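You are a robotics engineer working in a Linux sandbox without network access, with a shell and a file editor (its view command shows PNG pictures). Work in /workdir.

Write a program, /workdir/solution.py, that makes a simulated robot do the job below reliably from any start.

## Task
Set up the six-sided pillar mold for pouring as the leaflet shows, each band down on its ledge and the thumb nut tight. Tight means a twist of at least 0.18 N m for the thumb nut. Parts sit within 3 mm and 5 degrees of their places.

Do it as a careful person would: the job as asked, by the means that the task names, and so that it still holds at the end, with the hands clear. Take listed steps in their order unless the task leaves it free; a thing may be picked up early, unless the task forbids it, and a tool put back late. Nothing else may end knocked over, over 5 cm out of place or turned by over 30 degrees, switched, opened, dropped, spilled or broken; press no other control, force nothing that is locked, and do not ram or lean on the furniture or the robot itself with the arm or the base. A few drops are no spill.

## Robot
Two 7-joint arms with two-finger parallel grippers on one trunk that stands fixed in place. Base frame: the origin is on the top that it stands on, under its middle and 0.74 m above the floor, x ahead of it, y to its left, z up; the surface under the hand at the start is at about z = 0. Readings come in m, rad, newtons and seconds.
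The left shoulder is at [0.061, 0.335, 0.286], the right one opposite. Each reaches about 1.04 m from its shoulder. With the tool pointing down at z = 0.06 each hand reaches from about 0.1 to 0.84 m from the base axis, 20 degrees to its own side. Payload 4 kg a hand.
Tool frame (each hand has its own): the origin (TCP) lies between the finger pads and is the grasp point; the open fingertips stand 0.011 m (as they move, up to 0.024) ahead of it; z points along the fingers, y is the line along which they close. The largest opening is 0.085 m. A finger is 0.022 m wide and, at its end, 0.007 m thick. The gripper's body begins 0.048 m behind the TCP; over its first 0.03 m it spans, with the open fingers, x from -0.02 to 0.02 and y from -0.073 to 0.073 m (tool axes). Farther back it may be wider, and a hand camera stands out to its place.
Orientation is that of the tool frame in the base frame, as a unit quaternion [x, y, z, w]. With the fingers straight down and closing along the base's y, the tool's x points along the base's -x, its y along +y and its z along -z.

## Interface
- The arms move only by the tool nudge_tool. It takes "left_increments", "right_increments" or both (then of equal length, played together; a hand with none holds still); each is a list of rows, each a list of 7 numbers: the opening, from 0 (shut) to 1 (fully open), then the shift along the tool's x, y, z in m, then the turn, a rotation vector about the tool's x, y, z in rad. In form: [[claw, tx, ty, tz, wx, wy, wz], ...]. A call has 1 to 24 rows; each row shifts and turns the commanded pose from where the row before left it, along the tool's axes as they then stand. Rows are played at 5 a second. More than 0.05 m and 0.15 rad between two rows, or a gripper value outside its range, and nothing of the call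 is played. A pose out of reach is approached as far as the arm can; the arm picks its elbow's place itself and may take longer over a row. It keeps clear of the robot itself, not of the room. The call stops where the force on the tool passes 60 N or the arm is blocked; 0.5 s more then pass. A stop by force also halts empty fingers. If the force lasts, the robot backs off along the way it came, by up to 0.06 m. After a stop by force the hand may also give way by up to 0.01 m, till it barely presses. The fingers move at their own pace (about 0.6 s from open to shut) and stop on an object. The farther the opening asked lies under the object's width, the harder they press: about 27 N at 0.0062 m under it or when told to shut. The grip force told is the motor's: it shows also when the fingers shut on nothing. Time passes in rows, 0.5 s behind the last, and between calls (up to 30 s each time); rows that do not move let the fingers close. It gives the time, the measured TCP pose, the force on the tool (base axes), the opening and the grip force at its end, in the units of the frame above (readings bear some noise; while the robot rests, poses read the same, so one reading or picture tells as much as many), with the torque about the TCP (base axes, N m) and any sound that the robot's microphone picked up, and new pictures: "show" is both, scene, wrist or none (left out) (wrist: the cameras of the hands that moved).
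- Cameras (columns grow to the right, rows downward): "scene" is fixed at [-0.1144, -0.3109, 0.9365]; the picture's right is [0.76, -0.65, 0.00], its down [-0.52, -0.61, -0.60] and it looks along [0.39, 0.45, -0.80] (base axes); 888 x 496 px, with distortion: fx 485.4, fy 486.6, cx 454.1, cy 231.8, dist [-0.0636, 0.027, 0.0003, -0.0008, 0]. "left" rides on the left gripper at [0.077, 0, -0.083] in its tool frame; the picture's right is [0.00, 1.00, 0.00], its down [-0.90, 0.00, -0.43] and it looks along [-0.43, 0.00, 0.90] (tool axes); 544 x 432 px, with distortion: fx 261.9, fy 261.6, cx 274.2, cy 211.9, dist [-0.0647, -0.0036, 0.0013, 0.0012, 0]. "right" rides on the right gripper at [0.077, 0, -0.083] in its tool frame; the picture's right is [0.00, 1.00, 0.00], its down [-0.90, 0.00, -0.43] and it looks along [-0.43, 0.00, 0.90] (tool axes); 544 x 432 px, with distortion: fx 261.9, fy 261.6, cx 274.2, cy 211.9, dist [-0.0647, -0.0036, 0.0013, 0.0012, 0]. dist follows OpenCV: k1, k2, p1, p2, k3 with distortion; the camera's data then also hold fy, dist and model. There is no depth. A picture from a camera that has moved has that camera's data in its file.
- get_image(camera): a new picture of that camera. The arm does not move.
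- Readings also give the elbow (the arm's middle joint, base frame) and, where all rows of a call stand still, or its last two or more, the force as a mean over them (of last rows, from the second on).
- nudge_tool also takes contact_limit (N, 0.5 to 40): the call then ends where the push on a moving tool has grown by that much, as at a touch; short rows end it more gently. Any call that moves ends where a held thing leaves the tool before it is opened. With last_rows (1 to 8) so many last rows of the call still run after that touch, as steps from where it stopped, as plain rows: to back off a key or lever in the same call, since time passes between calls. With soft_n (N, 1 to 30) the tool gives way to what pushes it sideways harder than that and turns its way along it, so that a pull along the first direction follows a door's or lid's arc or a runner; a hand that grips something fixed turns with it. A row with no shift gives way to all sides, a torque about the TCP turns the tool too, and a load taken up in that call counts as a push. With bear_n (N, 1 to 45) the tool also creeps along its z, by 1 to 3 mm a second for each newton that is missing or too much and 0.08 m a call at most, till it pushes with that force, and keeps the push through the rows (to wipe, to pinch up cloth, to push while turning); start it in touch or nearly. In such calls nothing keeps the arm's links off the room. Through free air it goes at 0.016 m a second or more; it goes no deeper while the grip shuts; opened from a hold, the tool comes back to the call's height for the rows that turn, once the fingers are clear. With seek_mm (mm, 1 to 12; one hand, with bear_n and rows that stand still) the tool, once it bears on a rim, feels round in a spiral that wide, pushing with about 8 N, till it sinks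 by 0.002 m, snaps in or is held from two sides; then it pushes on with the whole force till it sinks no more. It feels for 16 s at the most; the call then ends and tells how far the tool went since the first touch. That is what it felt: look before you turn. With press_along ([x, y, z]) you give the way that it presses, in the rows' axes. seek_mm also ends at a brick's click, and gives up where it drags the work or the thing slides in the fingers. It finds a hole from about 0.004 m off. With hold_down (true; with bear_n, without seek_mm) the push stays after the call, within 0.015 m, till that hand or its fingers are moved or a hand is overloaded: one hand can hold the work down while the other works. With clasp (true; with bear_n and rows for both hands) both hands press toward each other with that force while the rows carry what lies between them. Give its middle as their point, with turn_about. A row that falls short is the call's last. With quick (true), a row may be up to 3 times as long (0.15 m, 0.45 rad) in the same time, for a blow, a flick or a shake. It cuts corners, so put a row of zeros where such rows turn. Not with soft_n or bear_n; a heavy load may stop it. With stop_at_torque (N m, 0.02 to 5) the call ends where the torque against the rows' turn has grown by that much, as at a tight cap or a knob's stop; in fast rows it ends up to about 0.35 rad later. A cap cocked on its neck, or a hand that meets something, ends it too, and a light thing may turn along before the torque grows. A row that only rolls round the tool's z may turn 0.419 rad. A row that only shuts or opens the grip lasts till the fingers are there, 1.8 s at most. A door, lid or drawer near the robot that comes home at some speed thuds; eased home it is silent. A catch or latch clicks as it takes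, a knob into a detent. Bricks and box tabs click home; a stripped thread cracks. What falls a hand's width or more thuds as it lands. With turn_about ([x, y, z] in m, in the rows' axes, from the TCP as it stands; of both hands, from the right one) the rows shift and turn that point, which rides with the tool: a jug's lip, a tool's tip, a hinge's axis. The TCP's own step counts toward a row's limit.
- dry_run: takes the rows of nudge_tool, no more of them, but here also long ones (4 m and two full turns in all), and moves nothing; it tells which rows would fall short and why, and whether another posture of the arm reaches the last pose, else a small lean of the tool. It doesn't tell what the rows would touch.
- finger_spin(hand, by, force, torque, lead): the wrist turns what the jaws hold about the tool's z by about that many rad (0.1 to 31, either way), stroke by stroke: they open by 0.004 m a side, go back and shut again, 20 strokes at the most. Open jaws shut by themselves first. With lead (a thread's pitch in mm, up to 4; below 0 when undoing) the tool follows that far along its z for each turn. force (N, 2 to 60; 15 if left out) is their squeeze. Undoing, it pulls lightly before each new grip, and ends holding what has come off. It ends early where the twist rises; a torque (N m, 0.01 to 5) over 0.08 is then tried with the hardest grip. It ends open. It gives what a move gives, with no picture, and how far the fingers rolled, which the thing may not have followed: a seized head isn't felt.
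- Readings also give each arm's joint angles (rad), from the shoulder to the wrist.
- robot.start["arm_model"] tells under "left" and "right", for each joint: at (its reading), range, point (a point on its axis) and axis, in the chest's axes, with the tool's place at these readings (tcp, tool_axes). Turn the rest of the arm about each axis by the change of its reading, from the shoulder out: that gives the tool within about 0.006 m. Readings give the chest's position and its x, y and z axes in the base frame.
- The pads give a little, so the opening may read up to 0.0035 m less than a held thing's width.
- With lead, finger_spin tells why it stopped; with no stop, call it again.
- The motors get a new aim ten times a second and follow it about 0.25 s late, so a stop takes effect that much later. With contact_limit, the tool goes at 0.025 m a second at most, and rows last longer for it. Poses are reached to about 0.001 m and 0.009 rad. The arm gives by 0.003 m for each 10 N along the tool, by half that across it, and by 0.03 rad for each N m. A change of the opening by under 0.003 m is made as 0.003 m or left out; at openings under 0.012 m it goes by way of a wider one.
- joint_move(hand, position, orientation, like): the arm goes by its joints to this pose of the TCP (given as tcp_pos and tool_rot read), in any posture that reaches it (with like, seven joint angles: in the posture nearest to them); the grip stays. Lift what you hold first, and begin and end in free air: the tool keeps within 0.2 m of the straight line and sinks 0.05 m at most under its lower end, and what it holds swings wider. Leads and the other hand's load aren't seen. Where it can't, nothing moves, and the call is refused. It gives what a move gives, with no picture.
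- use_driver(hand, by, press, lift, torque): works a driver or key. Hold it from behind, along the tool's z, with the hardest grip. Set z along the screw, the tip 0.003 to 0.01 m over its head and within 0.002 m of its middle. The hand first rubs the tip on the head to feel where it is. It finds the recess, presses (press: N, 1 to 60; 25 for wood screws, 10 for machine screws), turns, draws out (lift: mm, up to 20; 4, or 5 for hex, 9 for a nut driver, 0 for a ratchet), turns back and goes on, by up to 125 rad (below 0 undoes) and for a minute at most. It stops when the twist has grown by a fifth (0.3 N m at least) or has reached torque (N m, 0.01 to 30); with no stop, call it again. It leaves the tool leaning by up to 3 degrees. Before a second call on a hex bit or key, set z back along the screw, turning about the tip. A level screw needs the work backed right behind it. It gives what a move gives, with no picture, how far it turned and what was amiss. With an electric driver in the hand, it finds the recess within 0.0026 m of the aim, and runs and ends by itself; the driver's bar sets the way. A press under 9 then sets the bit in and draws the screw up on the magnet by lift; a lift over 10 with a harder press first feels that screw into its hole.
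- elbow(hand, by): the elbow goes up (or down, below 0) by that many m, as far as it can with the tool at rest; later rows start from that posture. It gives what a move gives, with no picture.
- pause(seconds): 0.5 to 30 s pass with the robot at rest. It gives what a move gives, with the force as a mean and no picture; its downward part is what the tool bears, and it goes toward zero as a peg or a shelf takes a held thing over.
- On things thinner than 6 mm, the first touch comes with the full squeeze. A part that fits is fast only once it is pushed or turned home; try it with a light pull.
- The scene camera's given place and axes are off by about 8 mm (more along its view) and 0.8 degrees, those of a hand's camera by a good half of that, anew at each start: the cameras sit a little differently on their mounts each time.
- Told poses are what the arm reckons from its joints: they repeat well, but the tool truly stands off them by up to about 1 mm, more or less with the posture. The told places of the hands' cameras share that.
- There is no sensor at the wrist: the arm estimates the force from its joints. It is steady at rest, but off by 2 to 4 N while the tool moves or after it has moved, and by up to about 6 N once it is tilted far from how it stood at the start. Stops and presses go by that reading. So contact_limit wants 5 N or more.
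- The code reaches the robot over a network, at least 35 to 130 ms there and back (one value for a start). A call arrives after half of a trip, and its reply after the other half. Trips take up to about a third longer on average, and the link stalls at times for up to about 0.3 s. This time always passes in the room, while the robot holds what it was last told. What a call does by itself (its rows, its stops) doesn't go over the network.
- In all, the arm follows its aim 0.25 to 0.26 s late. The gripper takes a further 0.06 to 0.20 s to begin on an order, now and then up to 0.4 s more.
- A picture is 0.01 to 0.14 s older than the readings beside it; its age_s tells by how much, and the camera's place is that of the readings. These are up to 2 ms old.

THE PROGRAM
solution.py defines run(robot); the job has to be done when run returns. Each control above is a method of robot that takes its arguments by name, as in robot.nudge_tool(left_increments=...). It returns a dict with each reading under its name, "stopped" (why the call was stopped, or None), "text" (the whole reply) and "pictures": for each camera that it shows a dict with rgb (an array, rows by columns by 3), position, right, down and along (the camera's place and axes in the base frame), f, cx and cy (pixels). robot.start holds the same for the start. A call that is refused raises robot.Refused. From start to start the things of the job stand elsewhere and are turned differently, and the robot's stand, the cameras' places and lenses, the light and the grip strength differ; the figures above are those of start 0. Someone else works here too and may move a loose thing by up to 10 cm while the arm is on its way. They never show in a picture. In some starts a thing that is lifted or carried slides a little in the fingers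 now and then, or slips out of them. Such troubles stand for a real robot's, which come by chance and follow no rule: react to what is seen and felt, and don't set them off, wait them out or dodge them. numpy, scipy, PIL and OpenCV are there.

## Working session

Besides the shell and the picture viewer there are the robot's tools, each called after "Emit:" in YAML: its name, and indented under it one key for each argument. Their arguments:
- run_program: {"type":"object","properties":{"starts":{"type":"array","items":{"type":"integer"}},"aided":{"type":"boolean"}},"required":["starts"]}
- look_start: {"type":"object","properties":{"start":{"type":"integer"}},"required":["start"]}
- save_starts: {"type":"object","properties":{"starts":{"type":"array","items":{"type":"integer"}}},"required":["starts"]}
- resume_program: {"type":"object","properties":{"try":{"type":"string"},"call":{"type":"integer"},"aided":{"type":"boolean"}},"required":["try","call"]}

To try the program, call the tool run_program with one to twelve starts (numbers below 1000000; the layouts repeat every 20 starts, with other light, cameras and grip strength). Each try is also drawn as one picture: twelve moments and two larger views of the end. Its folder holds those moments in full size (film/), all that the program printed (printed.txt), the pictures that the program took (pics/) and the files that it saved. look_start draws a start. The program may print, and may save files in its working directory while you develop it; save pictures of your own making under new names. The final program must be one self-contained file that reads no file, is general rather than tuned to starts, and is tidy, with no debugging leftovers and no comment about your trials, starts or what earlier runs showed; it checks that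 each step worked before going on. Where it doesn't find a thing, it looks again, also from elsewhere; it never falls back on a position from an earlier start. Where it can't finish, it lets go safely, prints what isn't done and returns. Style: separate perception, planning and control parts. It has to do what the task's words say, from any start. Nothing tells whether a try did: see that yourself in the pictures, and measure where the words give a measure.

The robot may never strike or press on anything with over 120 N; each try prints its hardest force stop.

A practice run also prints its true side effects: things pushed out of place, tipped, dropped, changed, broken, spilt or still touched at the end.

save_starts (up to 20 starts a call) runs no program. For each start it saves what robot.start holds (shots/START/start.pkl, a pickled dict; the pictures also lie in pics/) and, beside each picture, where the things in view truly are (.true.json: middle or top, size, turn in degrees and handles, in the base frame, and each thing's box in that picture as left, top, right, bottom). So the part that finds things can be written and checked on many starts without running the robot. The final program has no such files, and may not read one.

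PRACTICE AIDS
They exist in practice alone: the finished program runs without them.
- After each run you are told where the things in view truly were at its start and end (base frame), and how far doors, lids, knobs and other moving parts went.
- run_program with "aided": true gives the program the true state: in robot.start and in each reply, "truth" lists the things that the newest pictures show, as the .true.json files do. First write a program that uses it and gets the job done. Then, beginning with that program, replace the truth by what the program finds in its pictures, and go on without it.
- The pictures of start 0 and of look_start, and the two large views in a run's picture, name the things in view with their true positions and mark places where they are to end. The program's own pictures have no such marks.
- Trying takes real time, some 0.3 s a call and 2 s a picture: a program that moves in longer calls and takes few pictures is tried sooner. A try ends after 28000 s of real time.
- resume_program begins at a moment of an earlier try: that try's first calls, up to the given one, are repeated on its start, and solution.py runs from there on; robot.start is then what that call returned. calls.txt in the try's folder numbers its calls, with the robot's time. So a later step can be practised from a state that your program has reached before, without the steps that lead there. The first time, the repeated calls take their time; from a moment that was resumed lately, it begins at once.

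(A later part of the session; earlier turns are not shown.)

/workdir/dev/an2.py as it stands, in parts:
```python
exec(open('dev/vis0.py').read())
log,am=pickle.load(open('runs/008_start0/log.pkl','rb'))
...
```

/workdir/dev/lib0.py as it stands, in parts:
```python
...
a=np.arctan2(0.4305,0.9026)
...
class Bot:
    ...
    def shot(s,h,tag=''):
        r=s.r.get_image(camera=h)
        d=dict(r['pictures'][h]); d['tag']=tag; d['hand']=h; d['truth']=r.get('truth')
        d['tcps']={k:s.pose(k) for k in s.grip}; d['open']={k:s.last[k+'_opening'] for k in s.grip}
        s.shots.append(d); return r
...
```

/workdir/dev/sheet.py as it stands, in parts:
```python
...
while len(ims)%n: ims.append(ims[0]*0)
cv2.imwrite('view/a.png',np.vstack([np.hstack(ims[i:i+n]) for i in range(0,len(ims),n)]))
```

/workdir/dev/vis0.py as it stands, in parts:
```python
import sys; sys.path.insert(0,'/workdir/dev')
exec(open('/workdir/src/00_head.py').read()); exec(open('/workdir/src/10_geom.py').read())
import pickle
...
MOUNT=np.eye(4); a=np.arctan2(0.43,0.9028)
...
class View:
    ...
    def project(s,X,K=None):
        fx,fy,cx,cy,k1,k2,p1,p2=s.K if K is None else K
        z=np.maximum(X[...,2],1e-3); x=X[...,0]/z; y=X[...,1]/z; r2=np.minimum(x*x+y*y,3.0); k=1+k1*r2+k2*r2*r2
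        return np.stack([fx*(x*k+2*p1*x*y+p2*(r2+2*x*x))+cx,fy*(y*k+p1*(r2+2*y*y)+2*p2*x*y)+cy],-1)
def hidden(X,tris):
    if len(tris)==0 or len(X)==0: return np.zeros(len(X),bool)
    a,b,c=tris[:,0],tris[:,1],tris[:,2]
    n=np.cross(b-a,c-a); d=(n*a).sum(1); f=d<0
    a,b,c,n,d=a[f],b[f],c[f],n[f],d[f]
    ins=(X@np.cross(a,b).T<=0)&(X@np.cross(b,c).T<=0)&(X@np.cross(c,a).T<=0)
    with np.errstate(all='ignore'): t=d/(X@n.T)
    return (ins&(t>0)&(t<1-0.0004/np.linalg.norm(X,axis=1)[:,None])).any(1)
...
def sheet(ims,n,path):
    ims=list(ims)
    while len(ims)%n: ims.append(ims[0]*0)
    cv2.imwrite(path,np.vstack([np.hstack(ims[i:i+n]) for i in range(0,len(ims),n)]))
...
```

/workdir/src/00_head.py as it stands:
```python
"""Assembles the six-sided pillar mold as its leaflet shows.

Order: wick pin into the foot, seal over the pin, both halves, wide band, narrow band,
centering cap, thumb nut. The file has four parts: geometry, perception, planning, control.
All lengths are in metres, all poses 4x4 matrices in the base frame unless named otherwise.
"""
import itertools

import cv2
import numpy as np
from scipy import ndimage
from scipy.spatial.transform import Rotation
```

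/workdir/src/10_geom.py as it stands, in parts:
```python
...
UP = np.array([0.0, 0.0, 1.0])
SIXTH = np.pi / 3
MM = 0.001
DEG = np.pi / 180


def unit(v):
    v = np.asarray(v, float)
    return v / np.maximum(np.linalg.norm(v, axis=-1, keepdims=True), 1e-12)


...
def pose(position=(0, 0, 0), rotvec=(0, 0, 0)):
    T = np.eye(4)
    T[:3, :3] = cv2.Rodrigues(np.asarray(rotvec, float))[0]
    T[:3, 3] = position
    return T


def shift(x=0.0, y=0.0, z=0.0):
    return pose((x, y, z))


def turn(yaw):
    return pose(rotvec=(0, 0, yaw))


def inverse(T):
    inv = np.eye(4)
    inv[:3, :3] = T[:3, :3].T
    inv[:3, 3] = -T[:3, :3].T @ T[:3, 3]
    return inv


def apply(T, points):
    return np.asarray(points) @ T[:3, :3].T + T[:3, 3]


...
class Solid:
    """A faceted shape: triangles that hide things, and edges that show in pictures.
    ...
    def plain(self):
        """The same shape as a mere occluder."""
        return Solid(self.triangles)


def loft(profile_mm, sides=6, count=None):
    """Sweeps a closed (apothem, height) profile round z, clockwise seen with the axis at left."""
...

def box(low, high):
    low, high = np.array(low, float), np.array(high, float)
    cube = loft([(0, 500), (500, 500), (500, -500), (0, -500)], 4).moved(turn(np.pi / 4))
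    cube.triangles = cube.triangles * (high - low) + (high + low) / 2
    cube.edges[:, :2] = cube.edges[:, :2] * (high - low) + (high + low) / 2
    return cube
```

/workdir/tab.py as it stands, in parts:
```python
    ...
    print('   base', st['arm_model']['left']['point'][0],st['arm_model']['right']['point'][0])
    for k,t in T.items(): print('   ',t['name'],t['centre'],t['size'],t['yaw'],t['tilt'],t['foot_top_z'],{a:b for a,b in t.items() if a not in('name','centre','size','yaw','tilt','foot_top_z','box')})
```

Emit:
resume_program:
  try: "013_start2"
  call: 228
  aided: true

```text
start 2: the program ran to its end; ended at 465 s after 29 calls; force stops 0; side effects: none; picture: runs/015_start2/film.png
truly, at the start (base frame, m): mold foot middle [0.393, 0.024, 0.015], turned -71.0 degrees; wick pin middle [0.404, 0.206, 0.064], turned 93.0 degrees; mold seal middle [0.313, 0.289, 0.012], turned -161.0 degrees; mold half middle [0.262, 0.11, 0.055], turned 84.0 degrees; mold half middle [0.334, 0.446, 0.055], turned 71.0 degrees; wide band middle [0.246, -0.013, 0.008], turned 2.0 degrees; narrow band middle [0.111, -0.028, 0.008], turned -36.0 degrees; centering cap middle [0.474, -0.166, 0.008], turned 177.0 degrees; thumb nut middle [0.151, 0.102, 0.01], turned 83.0 degrees; leaflet middle [0.613, 0.158, 0.133], turned -93.0 degrees
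truly, at the end (base frame, m): mold foot middle [0.393, 0.024, 0.015], turned -72.0 degrees; wick pin middle [0.393, 0.024, 0.078], turned 46.0 degrees; mold half middle [0.38, 0.02, 0.075], turned 107.0 degrees; mold half middle [0.407, 0.028, 0.075], turned -73.0 degrees; wide band middle [0.393, 0.024, 0.05], turned -12.0 degrees; narrow band middle [0.393, 0.024, 0.104], turned -12.0 degrees; centering cap middle [0.393, 0.024, 0.127], turned 168.0 degrees; thumb nut middle [0.393, 0.024, 0.145], turned 57.0 degrees; leaflet middle [0.613, 0.158, 0.133], turned -93.0 degrees
    start T -0.03 q7 0.759 F [-2.2, 0.2, 1.5] [('foot', -72.0), (' cap', 170.0), (' nut', 94.0)] ['fingers rolled: 6.632', 'strokes: 5', 'stopped: the twist at the wrist rose to the torque asked for']
    grip T -0.03 q7 0.759 F [-2.1, 0.3, 1.6] [('foot', -72.0), (' cap', 170.0), (' nut', 94.0)] []
    0 T 0.26 q7 0.888 F [-2.0, -0.2, 2.0] [('foot', -72.0), (' cap', 167.0), (' nut', 86.0)] []
    1 T 0.29 q7 1.009 F [-1.7, 0.2, 2.9] [('foot', -72.0), (' cap', 167.0), (' nut', 79.0)] []
    2 T 0.26 q7 1.141 F [-1.9, 0.8, 3.3] [('foot', -72.0), (' cap', 167.0), (' nut', 71.0)] []
    3 T 0.4 q7 1.26 F [-0.5, 0.1, 2.1] [('foot', -72.0), (' cap', 167.0), (' nut', 65.0)] []
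    4 T 0.25 q7 1.389 F [-0.7, -0.4, 2.0] [('foot', -72.0), (' cap', 167.0), (' nut', 60.0)] []
    5 T 0.21 q7 1.513 F [-0.6, 0.3, 2.4] [('foot', -72.0), (' cap', 167.0), (' nut', 59.0)] []
    6 T 0.07 q7 1.637 F [-0.8, 0.3, 1.5] [('foot', -72.0), (' cap', 167.0), (' nut', 59.0)] []
    7 T 0.26 q7 1.756 F [0.9, 0.5, 2.4] [('foot', -72.0), (' cap', 167.0), (' nut', 59.0)] []
    8 T 0.32 q7 1.881 F [-0.9, 0.6, 2.9] [('foot', -72.0), (' cap', 167.0), (' nut', 58.0)] []
    9 T 0.22 q7 2.009 F [-0.4, -0.2, 2.6] [('foot', -72.0), (' cap', 167.0), (' nut', 58.0)] []
    10 T 0.17 q7 2.142 F [-2.0, -1.6, 2.4] [('foot', -72.0), (' cap', 167.0), (' nut', 58.0)] []
    11 T 0.49 q7 2.257 F [-2.6, -0.7, 2.1] [('foot', -72.0), (' cap', 167.0), (' nut', 57.0)] []
    open T 0.12 q7 2.264 F [-1.9, 0.1, 2.2] [('foot', -72.0), (' cap', 168.0), (' nut', 57.0)] []
```

```bash
cd /workdir && cat > dev/mast.py <<'EOF'
exec(open('dev/vis0.py').read())
ims=[]
for n in (0,1,4,5,9,11,14,16):
    st=pickle.load(open(f'shots/{n}/start.pkl','rb')); v=View(st['pictures']['scene']); im=cv2.resize((255*(v.img[:,:,::-1]/255.)**0.6).astype(np.uint8),None,fx=2,fy=2,interpolation=cv2.INTER_CUBIC)
    P=lambda X:v.project(apply(inverse(v.told),np.array(X,float)))*2
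    for z in np.arange(0,0.71,0.1): cv2.circle(im,tuple(P([0,0,z]).astype(int)),2,(0,255,0),-1)
    for x in (0.05,0.1): cv2.circle(im,tuple(P([x,0,0.1]).astype(int)),2,(0,0,255),-1);cv2.circle(im,tuple(P([x,0,0.0]).astype(int)),2,(255,0,255),-1)
    c=P([0,0,0.12]); o=cv2.getRectSubPix(im,(450,450),tuple(map(float,c))); cv2.putText(o,f'{n} {np.round(v.told[:3,3],2)}',(3,16),0,0.6,(0,255,0),1); ims.append(o)
sheet(ims,4,'view/a.png')
EOF
python dev/mast.py
```

```text
(no output)
```

View /workdir/view/a.png

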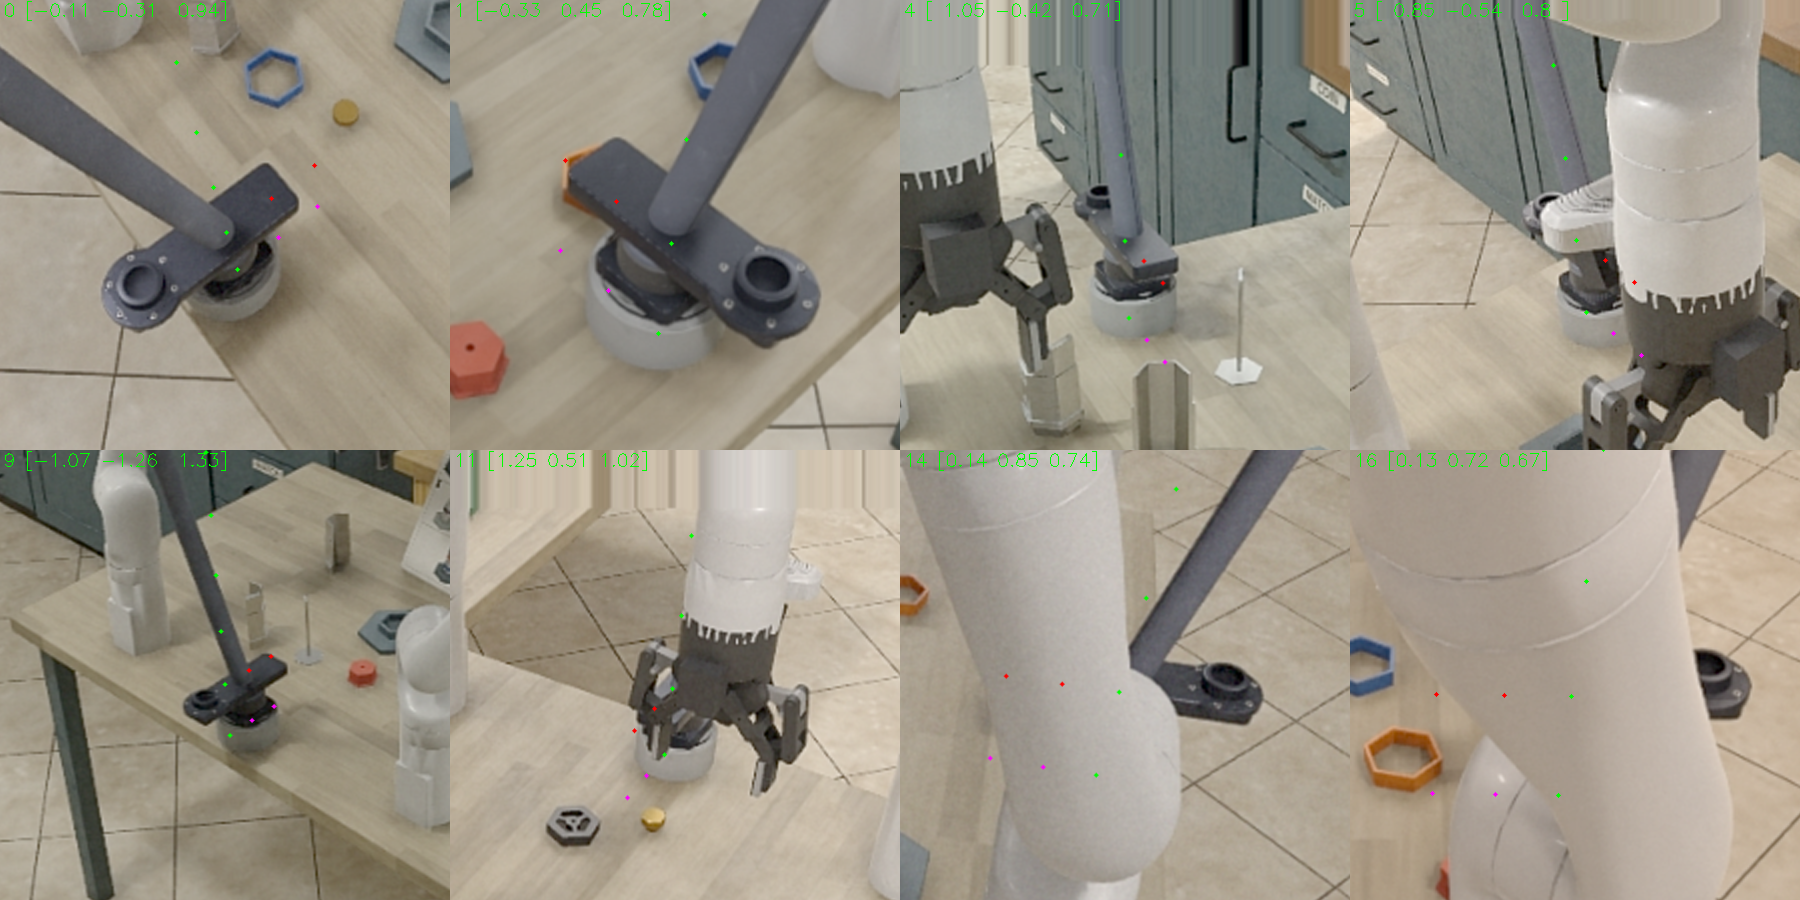

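```bash
cd /workdir && cat > dev/sur.py <<'EOF'
exec(open('dev/vis0.py').read())
import json
ims=[]
for n in (4,5,6,19,11,9):
    st=pickle.load(open(f'shots/{n}/start.pkl','rb')); v=View(st['pictures']['scene']); im=(255*(v.img[:,:,::-1]/255.)**0.8).astype(np.uint8).copy()
    P=lambda X:v.project(apply(inverse(v.told),np.array(X,float)))
    for x in np.arange(0,1.01,0.2):
        for y in np.arange(-0.8,0.81,0.2): cv2.circle(im,tuple(P([x,y,0]).astype(int)),2,(0,255,0) if abs(y)>0.01 else (0,0,255),-1)
    cv2.putText(im,f'{n} {np.round(v.told[:3,3],2)}',(3,16),0,0.6,(0,255,0),1); ims.append(im)
sheet(ims,2,'view/a.png')
names=set()
for n in range(20):
    for c in ('scene','left','right'):
        for x in json.load(open(f'shots/{n}/pics/000_{c}.true.json'))['things']:
            if not any(k in x['name'] for k in ('mold','band','wick','cap','nut','leaflet')): names.add((n,x['name'],tuple(x['centre']),x['foot_top_z'][1]))
print(sorted(names))
EOF
python dev/sur.py | cut -c1-1500
```

```text
[(3, 'fall candle', (0.927, -0.41, 0.084), 0.128), (3, 'fall candle', (0.935, -0.268, 0.084), 0.128), (8, 'fall candle', (0.826, -0.46, 0.084), 0.128), (8, 'fall candle', (0.835, -0.318, 0.084), 0.128), (18, 'fall candle', (0.835, -0.026, 0.084), 0.128), (18, 'fall candle', (0.835, 0.258, 0.084), 0.128), (18, 'fall candle', (0.837, 0.116, 0.084), 0.128), (18, 'fall candle', (0.838, 0.4, 0.084), 0.128)]
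```

View /workdir/view/a.png

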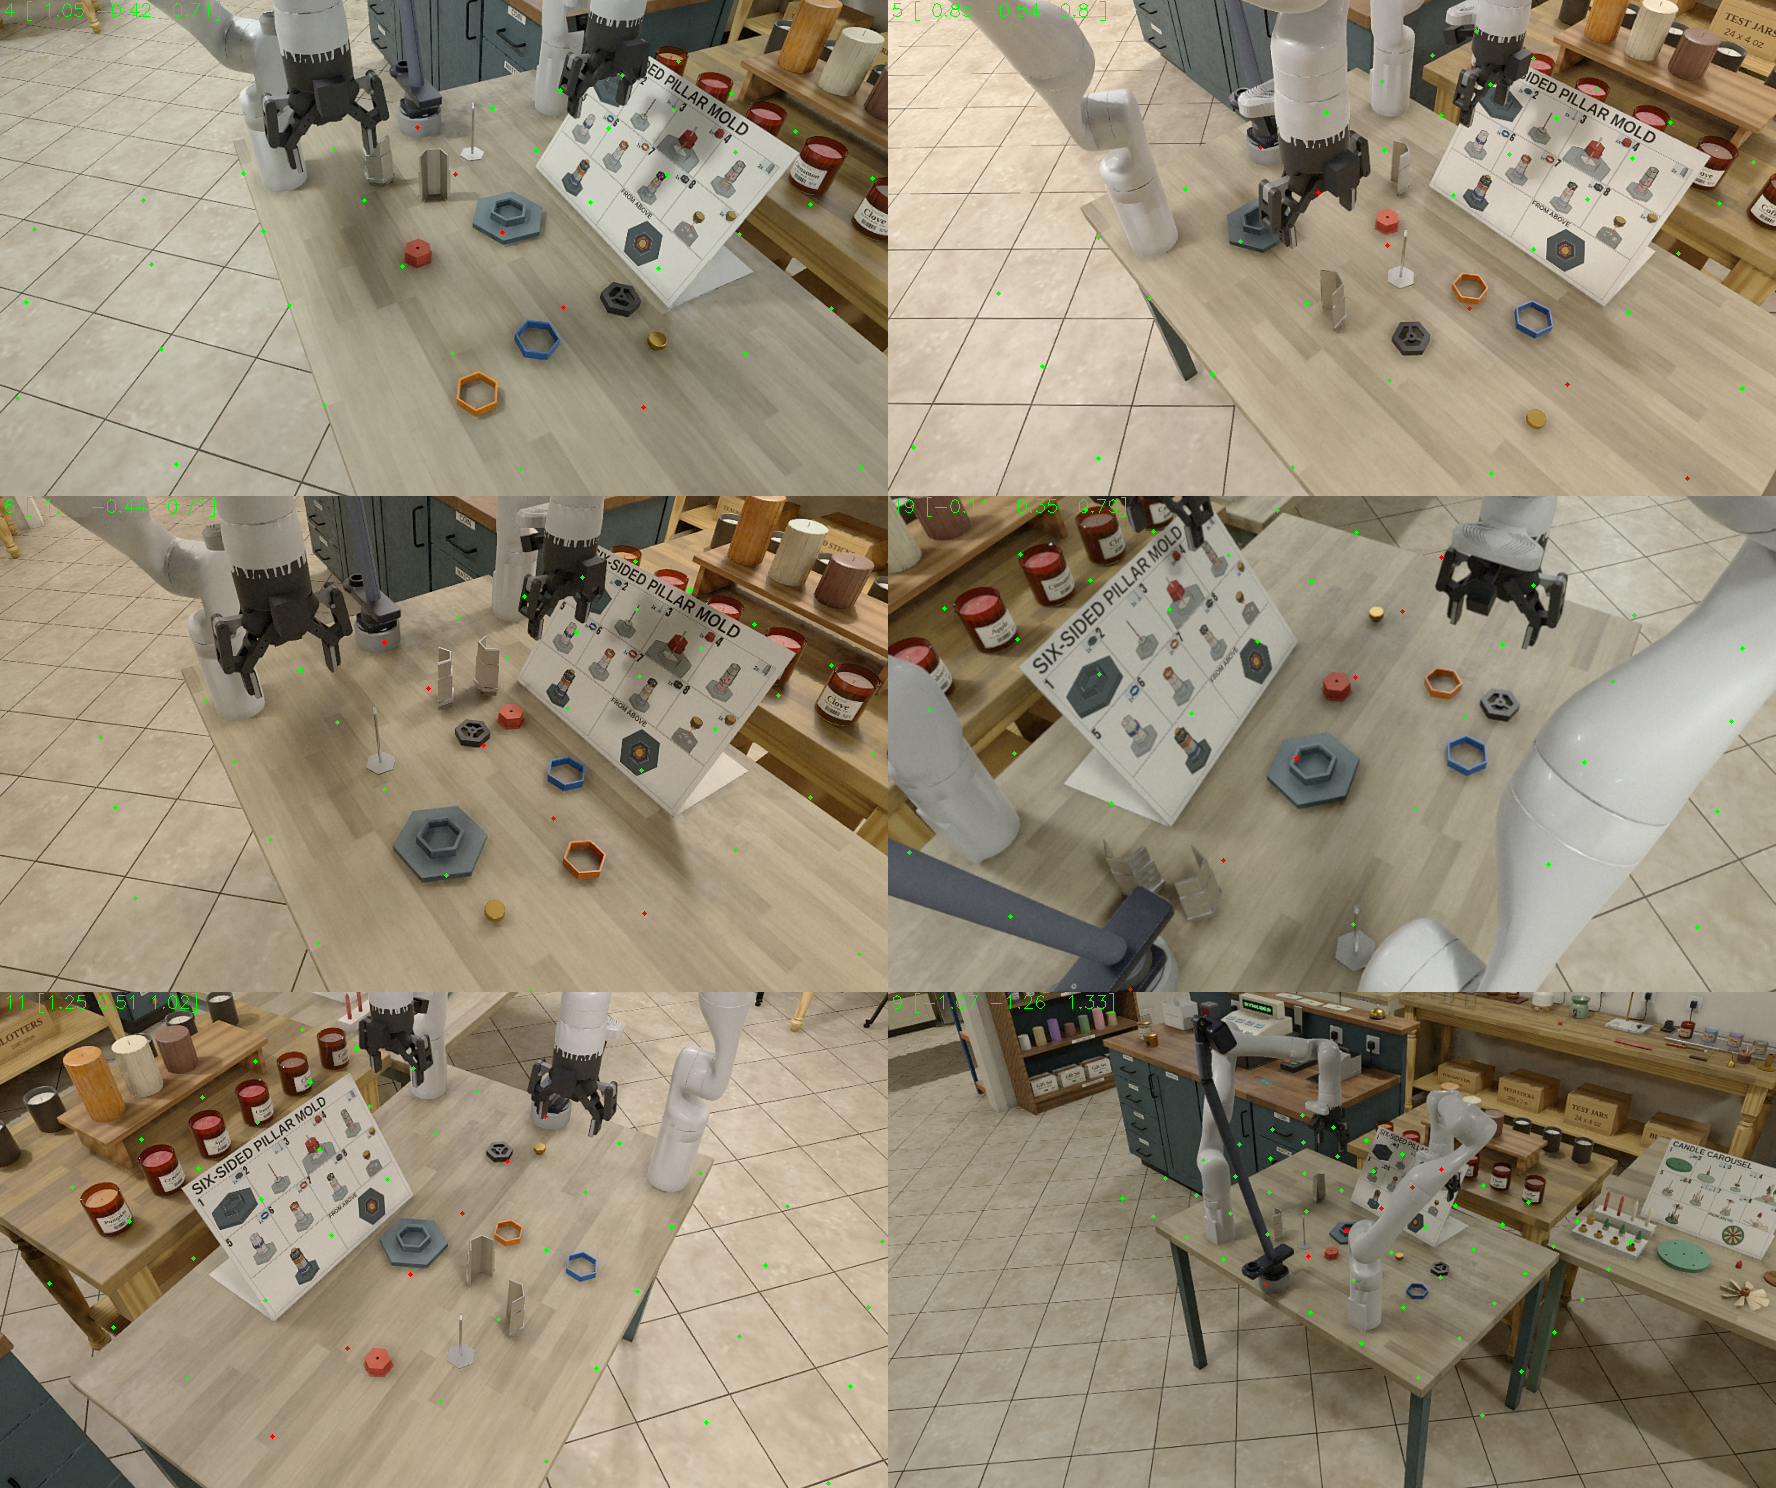

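```bash
cd /workdir && cat > src/00_head.py <<'EOF'
"""Assembles the six-sided pillar mold as its leaflet shows.

Order: wick pin into the foot, seal over the pin, both halves, wide band, narrow band,
centering cap, thumb nut. Sections: geometry, models, perception, planning, control.
Lengths are in metres, poses are 4x4 matrices in the base frame unless named otherwise.
"""
import itertools
from dataclasses import dataclass, field
from functools import lru_cache

import cv2
import numpy as np
from scipy import ndimage
from scipy.spatial.transform import Rotation

EOF
python - <<'EOF'
s=open('/workdir/src/10_geom.py').read()
s=s.replace("DEG = np.pi / 180\n","DEG = np.pi / 180\nFINGERS_DOWN = np.diag([1.0, -1.0, -1.0, 1.0])\n")
s=s.replace('''def inverse(T):''','''def tool_pose(position, yaw, tilt=0.0, roll=0.0):
    """Yaw is the camera's side of the hand; tilt leans the hand to that side."""
    return pose(position) @ turn(yaw) @ pose(rotvec=(roll, 0, 0)) @ pose(rotvec=(0, tilt, 0)) @ FINGERS_DOWN


def tool_angles(T):
    """The (yaw, tilt, roll) of tool_pose."""
    yaw, roll, tilt = Rotation.from_matrix((T @ FINGERS_DOWN)[:3, :3]).as_euler("ZXY")
    return np.array([yaw, tilt, roll])


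def inverse(T):''')
i=s.index('def box(')
s=s[:i]+'''def slab(low, high):
    """A box between two corners."""
    low, high = np.array(low, float), np.array(high, float)
    cube = loft([(0, 500), (500, 500), (500, -500), (0, -500)], 4).moved(turn(np.pi / 4))
    cube.triangles = cube.triangles * (high - low) + (high + low) / 2
    cube.edges[:, :2] = cube.edges[:, :2] * (high - low) + (high + low) / 2
    return cube


@dataclass
class Block:
    """An obstacle: a rectangle grown by a radius, between two heights along its own z."""

    T: np.ndarray
    half_x: float
    half_y: float
    radius: float
    low: float
    high: float

    def moved(self, T):
        return Block(T @ self.T, self.half_x, self.half_y, self.radius, self.low, self.high)

    def distance(self, points):
        local = (points - self.T[:3, 3]) @ self.T[:3, :3]
        x, y = np.abs(local[..., 0]) - self.half_x, np.abs(local[..., 1]) - self.half_y
        side = np.hypot(np.maximum(x, 0), np.maximum(y, 0)) + np.minimum(np.maximum(x, y), 0) - self.radius
        end = np.maximum(self.low - local[..., 2], local[..., 2] - self.high)
        return np.hypot(np.maximum(side, 0), np.maximum(end, 0)) + np.minimum(np.maximum(side, end), 0)


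def post(radius, high, low=0.0, x=0.0, y=0.0):
    return Block(shift(x, y), 0.0, 0.0, radius, low, high)


def rod(start, end, radius):
    """A block round the line between two points."""
    line = np.asarray(end) - start
    length = np.linalg.norm(line)
    aim = unit(np.cross(UP, line)) * np.arccos(line[2] / length)
    return Block(pose(start, aim), 0.0, 0.0, radius, -radius, length + radius)


'''
open('/workdir/src/10_geom.py','w').write(s)
EOF
cat > src/20_models.py <<'EOF'
# ======================================================================================
# Models of the parts and of the robot
# ======================================================================================


@dataclass(eq=False)
class Kind:
    """A kind of thing. Its frame lies under its axis; a corner of its hexagon points along x."""

    name: str
    solid: Solid
    blocks: list
    period: float = SIXTH       # the turn about z that leaves it looking the same
    tint: tuple = None          # colour beside the table's: log of red/green, blue/green, brightness
    seat: float = 0.0           # height of its underside in the finished mold
    entry: float = 0.0          # height of its underside where it first meets the mold
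    width: float = 0.0          # between the pads
    holds: list = field(default_factory=list)   # (point, direction of closing)


def around(height, count):
    angles = SIXTH / 2 + np.pi / count * np.arange(count)
    return [(np.array([0, 0, height]), np.array([np.cos(a), np.sin(a), 0])) for a in angles]


def band(outer):
    inner = outer - 2.5
    return loft([(inner, 16), (outer, 16), (outer, 0), (inner + 1.5, 0), (inner, 2.5)])


def spokes():
    spoke = slab((0.008, -0.003, 0.011), (0.019, 0.003, 0.015))
    return sum((spoke.moved(turn(SIXTH / 2 + 2 * SIXTH * k)) for k in range(3)), Solid())


LEAFLET_SLOPE = pose((0, -0.0965, 0.0), (np.arctan2(0.265, 0.193), 0, 0))

LEAFLET = Kind(
    "leaflet", slab((-0.21, 0, -0.001), (0.21, 0.327, 0.001)).moved(LEAFLET_SLOPE),
    [Block(LEAFLET_SLOPE @ shift(0, 0.164), 0.21, 0.166, 0.0, -0.06, 0.003),
     Block(shift(0, 0.03), 0.21, 0.07, 0.0, 0.0, 0.05),
     Block(shift(0, 0.63), 2.0, 0.5, 0.0, 0.0, 0.14),
     Block(shift(0, 0.75), 2.0, 0.5, 0.0, 0.0, 0.36)],
    period=2 * np.pi)
FOOT = Kind(
    "foot", loft([(0, 14), (24.4, 14), (24.4, 26), (26.3, 30), (31.2, 30), (31.2, 13), (62, 13), (62, 0), (0, 0)]),
    [post(0.072, 0.014), post(0.036, 0.030)])
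PIN = Kind(
    "wick pin",
    loft([(0, 3), (23.7, 3), (23.7, 0), (0, 0)]) + loft([(0, 128), (1.5, 128), (2.5, 126), (2.5, 3), (0, 3)], 24),
    [post(0.0274, 0.003), post(0.003, 0.128)],
    seat=0.014, entry=0.030, width=0.005, holds=around(0.088, 6))
SEAL = Kind(
    "seal", loft([(0, 24), (20.6, 24), (20.6, 3), (23.7, 3), (23.7, 0), (0, 0)]),
    [post(0.0274, 0.003), post(0.0238, 0.024)],
    seat=0.017, entry=0.142, width=0.0412, holds=around(0.0095, 3))
HALF = Kind(
    "mold half",
    loft([(20.9, 110), (22.5, 110), (23.9, 107), (23.9, 76), (25.9, 76), (25.9, 22), (28.5, 22), (28.5, 14),
          (23.9, 14), (23.9, 0), (20.9, 0)], 6, 3),
    [Block(turn(k * SIXTH) @ shift(0, 0.0247), 0.015, 0.0038, 0.0, 0.0, 0.110) for k in (-1, 0, 1)],
    period=2 * np.pi, seat=0.020, entry=0.041, width=0.003,
    holds=[(np.array([0, 0.0224, 0.101]), np.array([0.0, 1.0, 0.0]))])
WIDE_BAND = Kind(
    "wide band", band(29.5), [post(0.034, 0.016)],
    seat=0.042, entry=0.130, width=0.059, holds=around(0.0095, 3))
NARROW_BAND = Kind(
    "narrow band", band(27.6), [post(0.032, 0.016)],
    seat=0.096, entry=0.130, width=0.0552, holds=around(0.0095, 3))
CAP = Kind(
    "centering cap",
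    loft([(18.8, 15), (28, 15), (28, 0), (24.5, 0), (24.5, 11), (18.8, 11)])
    + loft([(2.8, 15), (8.5, 15), (8.5, 1), (2.8, 1)], 24),
    [post(0.0324, 0.015)],
    seat=0.1195, entry=0.142, width=0.056, holds=around(0.009, 3))
NUT = Kind(
    "thumb nut", loft([(0, 20), (13, 20), (14, 19), (14, 8.5), (8.2, 8.5), (8.2, 0), (0, 0)], 24),
    [post(0.014, 0.020)],
    period=0.0, seat=0.135, entry=0.142, width=0.028, holds=around(0.0125, 6))

ORDER = [PIN, SEAL, HALF, HALF, WIDE_BAND, NARROW_BAND, CAP, NUT]


@dataclass(eq=False)
class Thing:
    kind: Kind
    T: np.ndarray

    @property
    def blocks(self):
        return [block.moved(self.T) for block in self.kind.blocks]


OPEN = 0.085
PAD_HALF_WIDTH = 0.011
CAMERA_MOUNT = pose((0.077, 0, -0.083), (0, -np.arctan2(0.43, 0.9028), 0)) @ turn(np.pi / 2)
MAST = [post(0.050, 0.10), Block(shift(-0.03), 0.102, 0.027, 0.0, 0.085, 0.13),
        Block(shift(-0.08), 0.08, 0.0, 0.022, 0.1, 1.0)]


def fingertip(opening):
    """How far the fingertips stand ahead of the TCP; they swing forward as they close."""
    return np.sqrt(0.0571 ** 2 - (opening / 2 - 0.0049) ** 2) - 0.032


def hand_solid(opening):
    """What of the hand may hide things from its own camera, in the tool frame."""
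    y, tip = opening / 2, fingertip(opening)
    link = np.arctan2(y + 0.0077 - 0.0132, tip - 0.0445 + 0.0775)
    finger = (slab((-0.012, y - 0.0005, tip - 0.040), (0.012, y + 0.009, tip + 0.001))
              + slab((-0.014, y + 0.004, tip - 0.040), (0.014, y + 0.016, tip - 0.010))
              + slab((-0.015, y + 0.004, tip - 0.060), (0.015, y + 0.034, tip - 0.036))
              + slab((-0.021, -0.009, 0), (0.021, 0.009, 0.066)).moved(pose((0, 0.0132, -0.0775), (-link, 0, 0)))
              + slab((-0.015, y + 0.02, -0.10), (0.015, 0.078, tip - 0.045)))
    return (finger + finger.moved(turn(np.pi)) + slab((-0.028, -0.04, -0.10), (0.028, 0.04, -0.046))).plain()


@lru_cache(64)
def hand_balls(opening):
    """Balls (x, y, z, radius) that fill the pads, and those that fill the rest of the hand."""
    y, tip = opening / 2, fingertip(opening)
    pad = [(x, y + 0.004, tip - back, 0.004) for x in (-0.0075, 0, 0.0075) for back in (0.0035, 0.010, 0.018)]
    links = [(x, y + 0.007, tip - back, 0.007) for x in (-0.006, 0.006) for back in (0.020, 0.032)]
    elbow = np.array([y + 0.023, tip - 0.050])
    for t in (0, 0.33, 0.67, 1):
        links.append((0, *((1 - t) * elbow + t * np.array([0.058, -0.080])), 0.013))
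        knuckle = (1 - t) * np.array([y + 0.0077, tip - 0.0445]) + t * np.array([0.0132, -0.0775])
        links += [(x, *knuckle, 0.007) for x in (-0.013, 0.013)]
    body = [(x, y, -0.057, 0.009) for x in (-0.011, 0, 0.011) for y in (-0.012, 0, 0.012)]
    body += [(0, 0, -0.092, 0.037), (0, 0, -0.12, 0.042), (0.082, 0, -0.095, 0.030), (0.052, 0, -0.11, 0.022)]
    body += [(-0.058, y, -0.17, 0.024) for y in (-0.026, 0, 0.026)]
    body += [(0, 0, -back, 0.049) for back in (0.16, 0.2, 0.24, 0.28)]
    mirror = np.array([1, -1, 1, 1])
    return np.concatenate([pad, pad * mirror]), np.concatenate([links, links * mirror, body])


EOF
cat > dev/load.py <<'EOF'
import glob,pickle,sys,time
for _f in sorted(glob.glob('/workdir/src/*.py')): exec(compile(open(_f).read(),_f,'exec'))
np.set_printoptions(precision=3,suppress=True,linewidth=200)
def sheet(ims,n,path):
    ims=list(ims)
    while len(ims)%n: ims.append(ims[0]*0)
    cv2.imwrite(path,np.vstack([np.hstack(ims[i:i+n]) for i in range(0,len(ims),n)]))
EOF
cat > dev/handchk.py <<'EOF'
exec(open('dev/vis0.py').read()); exec(open('dev/load.py').read())
print(CAMERA_MOUNT-MOUNT)
S=pickle.load(open('runs/012_start2/shots.pkl','rb')); S2=pickle.load(open('runs/013_start2/shots.pkl','rb')); S3=pickle.load(open('runs/005_start13/shots.pkl','rb'))
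def T_(s,h): T=np.eye(4); T[:3,3],T[:3,:3]=s['tcps'][h]; return T
ims=[]
for s,h in [([s for s in S if s['tag']=='z 0.050'][0],'left'),([s for s in S if s['tag']=='wide down'][0],'left'),(S3[31],'right'),(S3[41],'right'),(S3[10],'right'),(S3[33],'right')]:
    v=View(s); im=cv2.resize((255*(v.img[:,:,::-1]/255.)**0.5).astype(np.uint8),None,fx=2,fy=2,interpolation=cv2.INTER_CUBIC)
    B=np.concatenate(hand_balls(s['open'][h])); X=apply(inverse(v.told)@T_(s,h),B[:,:3]); u=v.project(X)*2
    for p,r in zip(u,B[:,3]/X[:,2]*524): cv2.circle(im,tuple(p.astype(int)),int(r),(0,255,0),1)
    ims.append(im[:600,244:844])
for s in (S3[0],S3[9],S3[30]):
    v=View(s); im=(255*(v.img[:,:,::-1]/255.)**0.5).astype(np.uint8); yy,xx=np.mgrid[0:432,0:544]
    ray=cv2.undistortPoints(np.stack([xx,yy],-1).reshape(-1,1,2).astype(float),np.array([[v.K[0],0,v.K[2]],[0,v.K[1],v.K[3]],[0,0,1]]),v.K[4:]).reshape(-1,2)
    X=np.c_[ray,np.ones(len(ray))]; tr=hand_solid(s['open']['right']).moved(inverse(CAMERA_MOUNT)).triangles
    m=np.concatenate([hidden(X[i:i+20000],tr) for i in range(0,len(X),20000)]).reshape(432,544).astype(np.uint8)
    im=im.copy(); im[cv2.morphologyEx(m,cv2.MORPH_GRADIENT,np.ones((2,2)))>0]=(0,255,0); ims.append(cv2.resize(im,(600,476))); ims[-1]=np.vstack([ims[-1],np.zeros((124,600,3),np.uint8)])
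sheet(ims,3,'view/a.png')
EOF
python dev/handchk.py
```

```text
[[0. 0. 0. 0.]
 [0. 0. 0. 0.]
 [0. 0. 0. 0.]
 [0. 0. 0. 0.]]Traceback (most recent call last):
  File "/workdir/dev/handchk.py", line 9, in <module>
    for p,r in zip(u,B[:,3]/X[:,2]*524): cv2.circle(im,tuple(p.astype(int)),int(r),(0,255,0),1)
                                         ~~~~~~~~~~^^^^^^^^^^^^^^^^^^^^^^^^^^^^^^^^^^^^^^^^^^^^
cv2.error: OpenCV(4.12.0) /io/opencv/modules/imgproc/src/drawing.cpp:1912: error: (-215:Assertion failed) radius >= 0 && thickness <= MAX_THICKNESS && 0 <= shift && shift <= XY_SHIFT in function 'circle'
```

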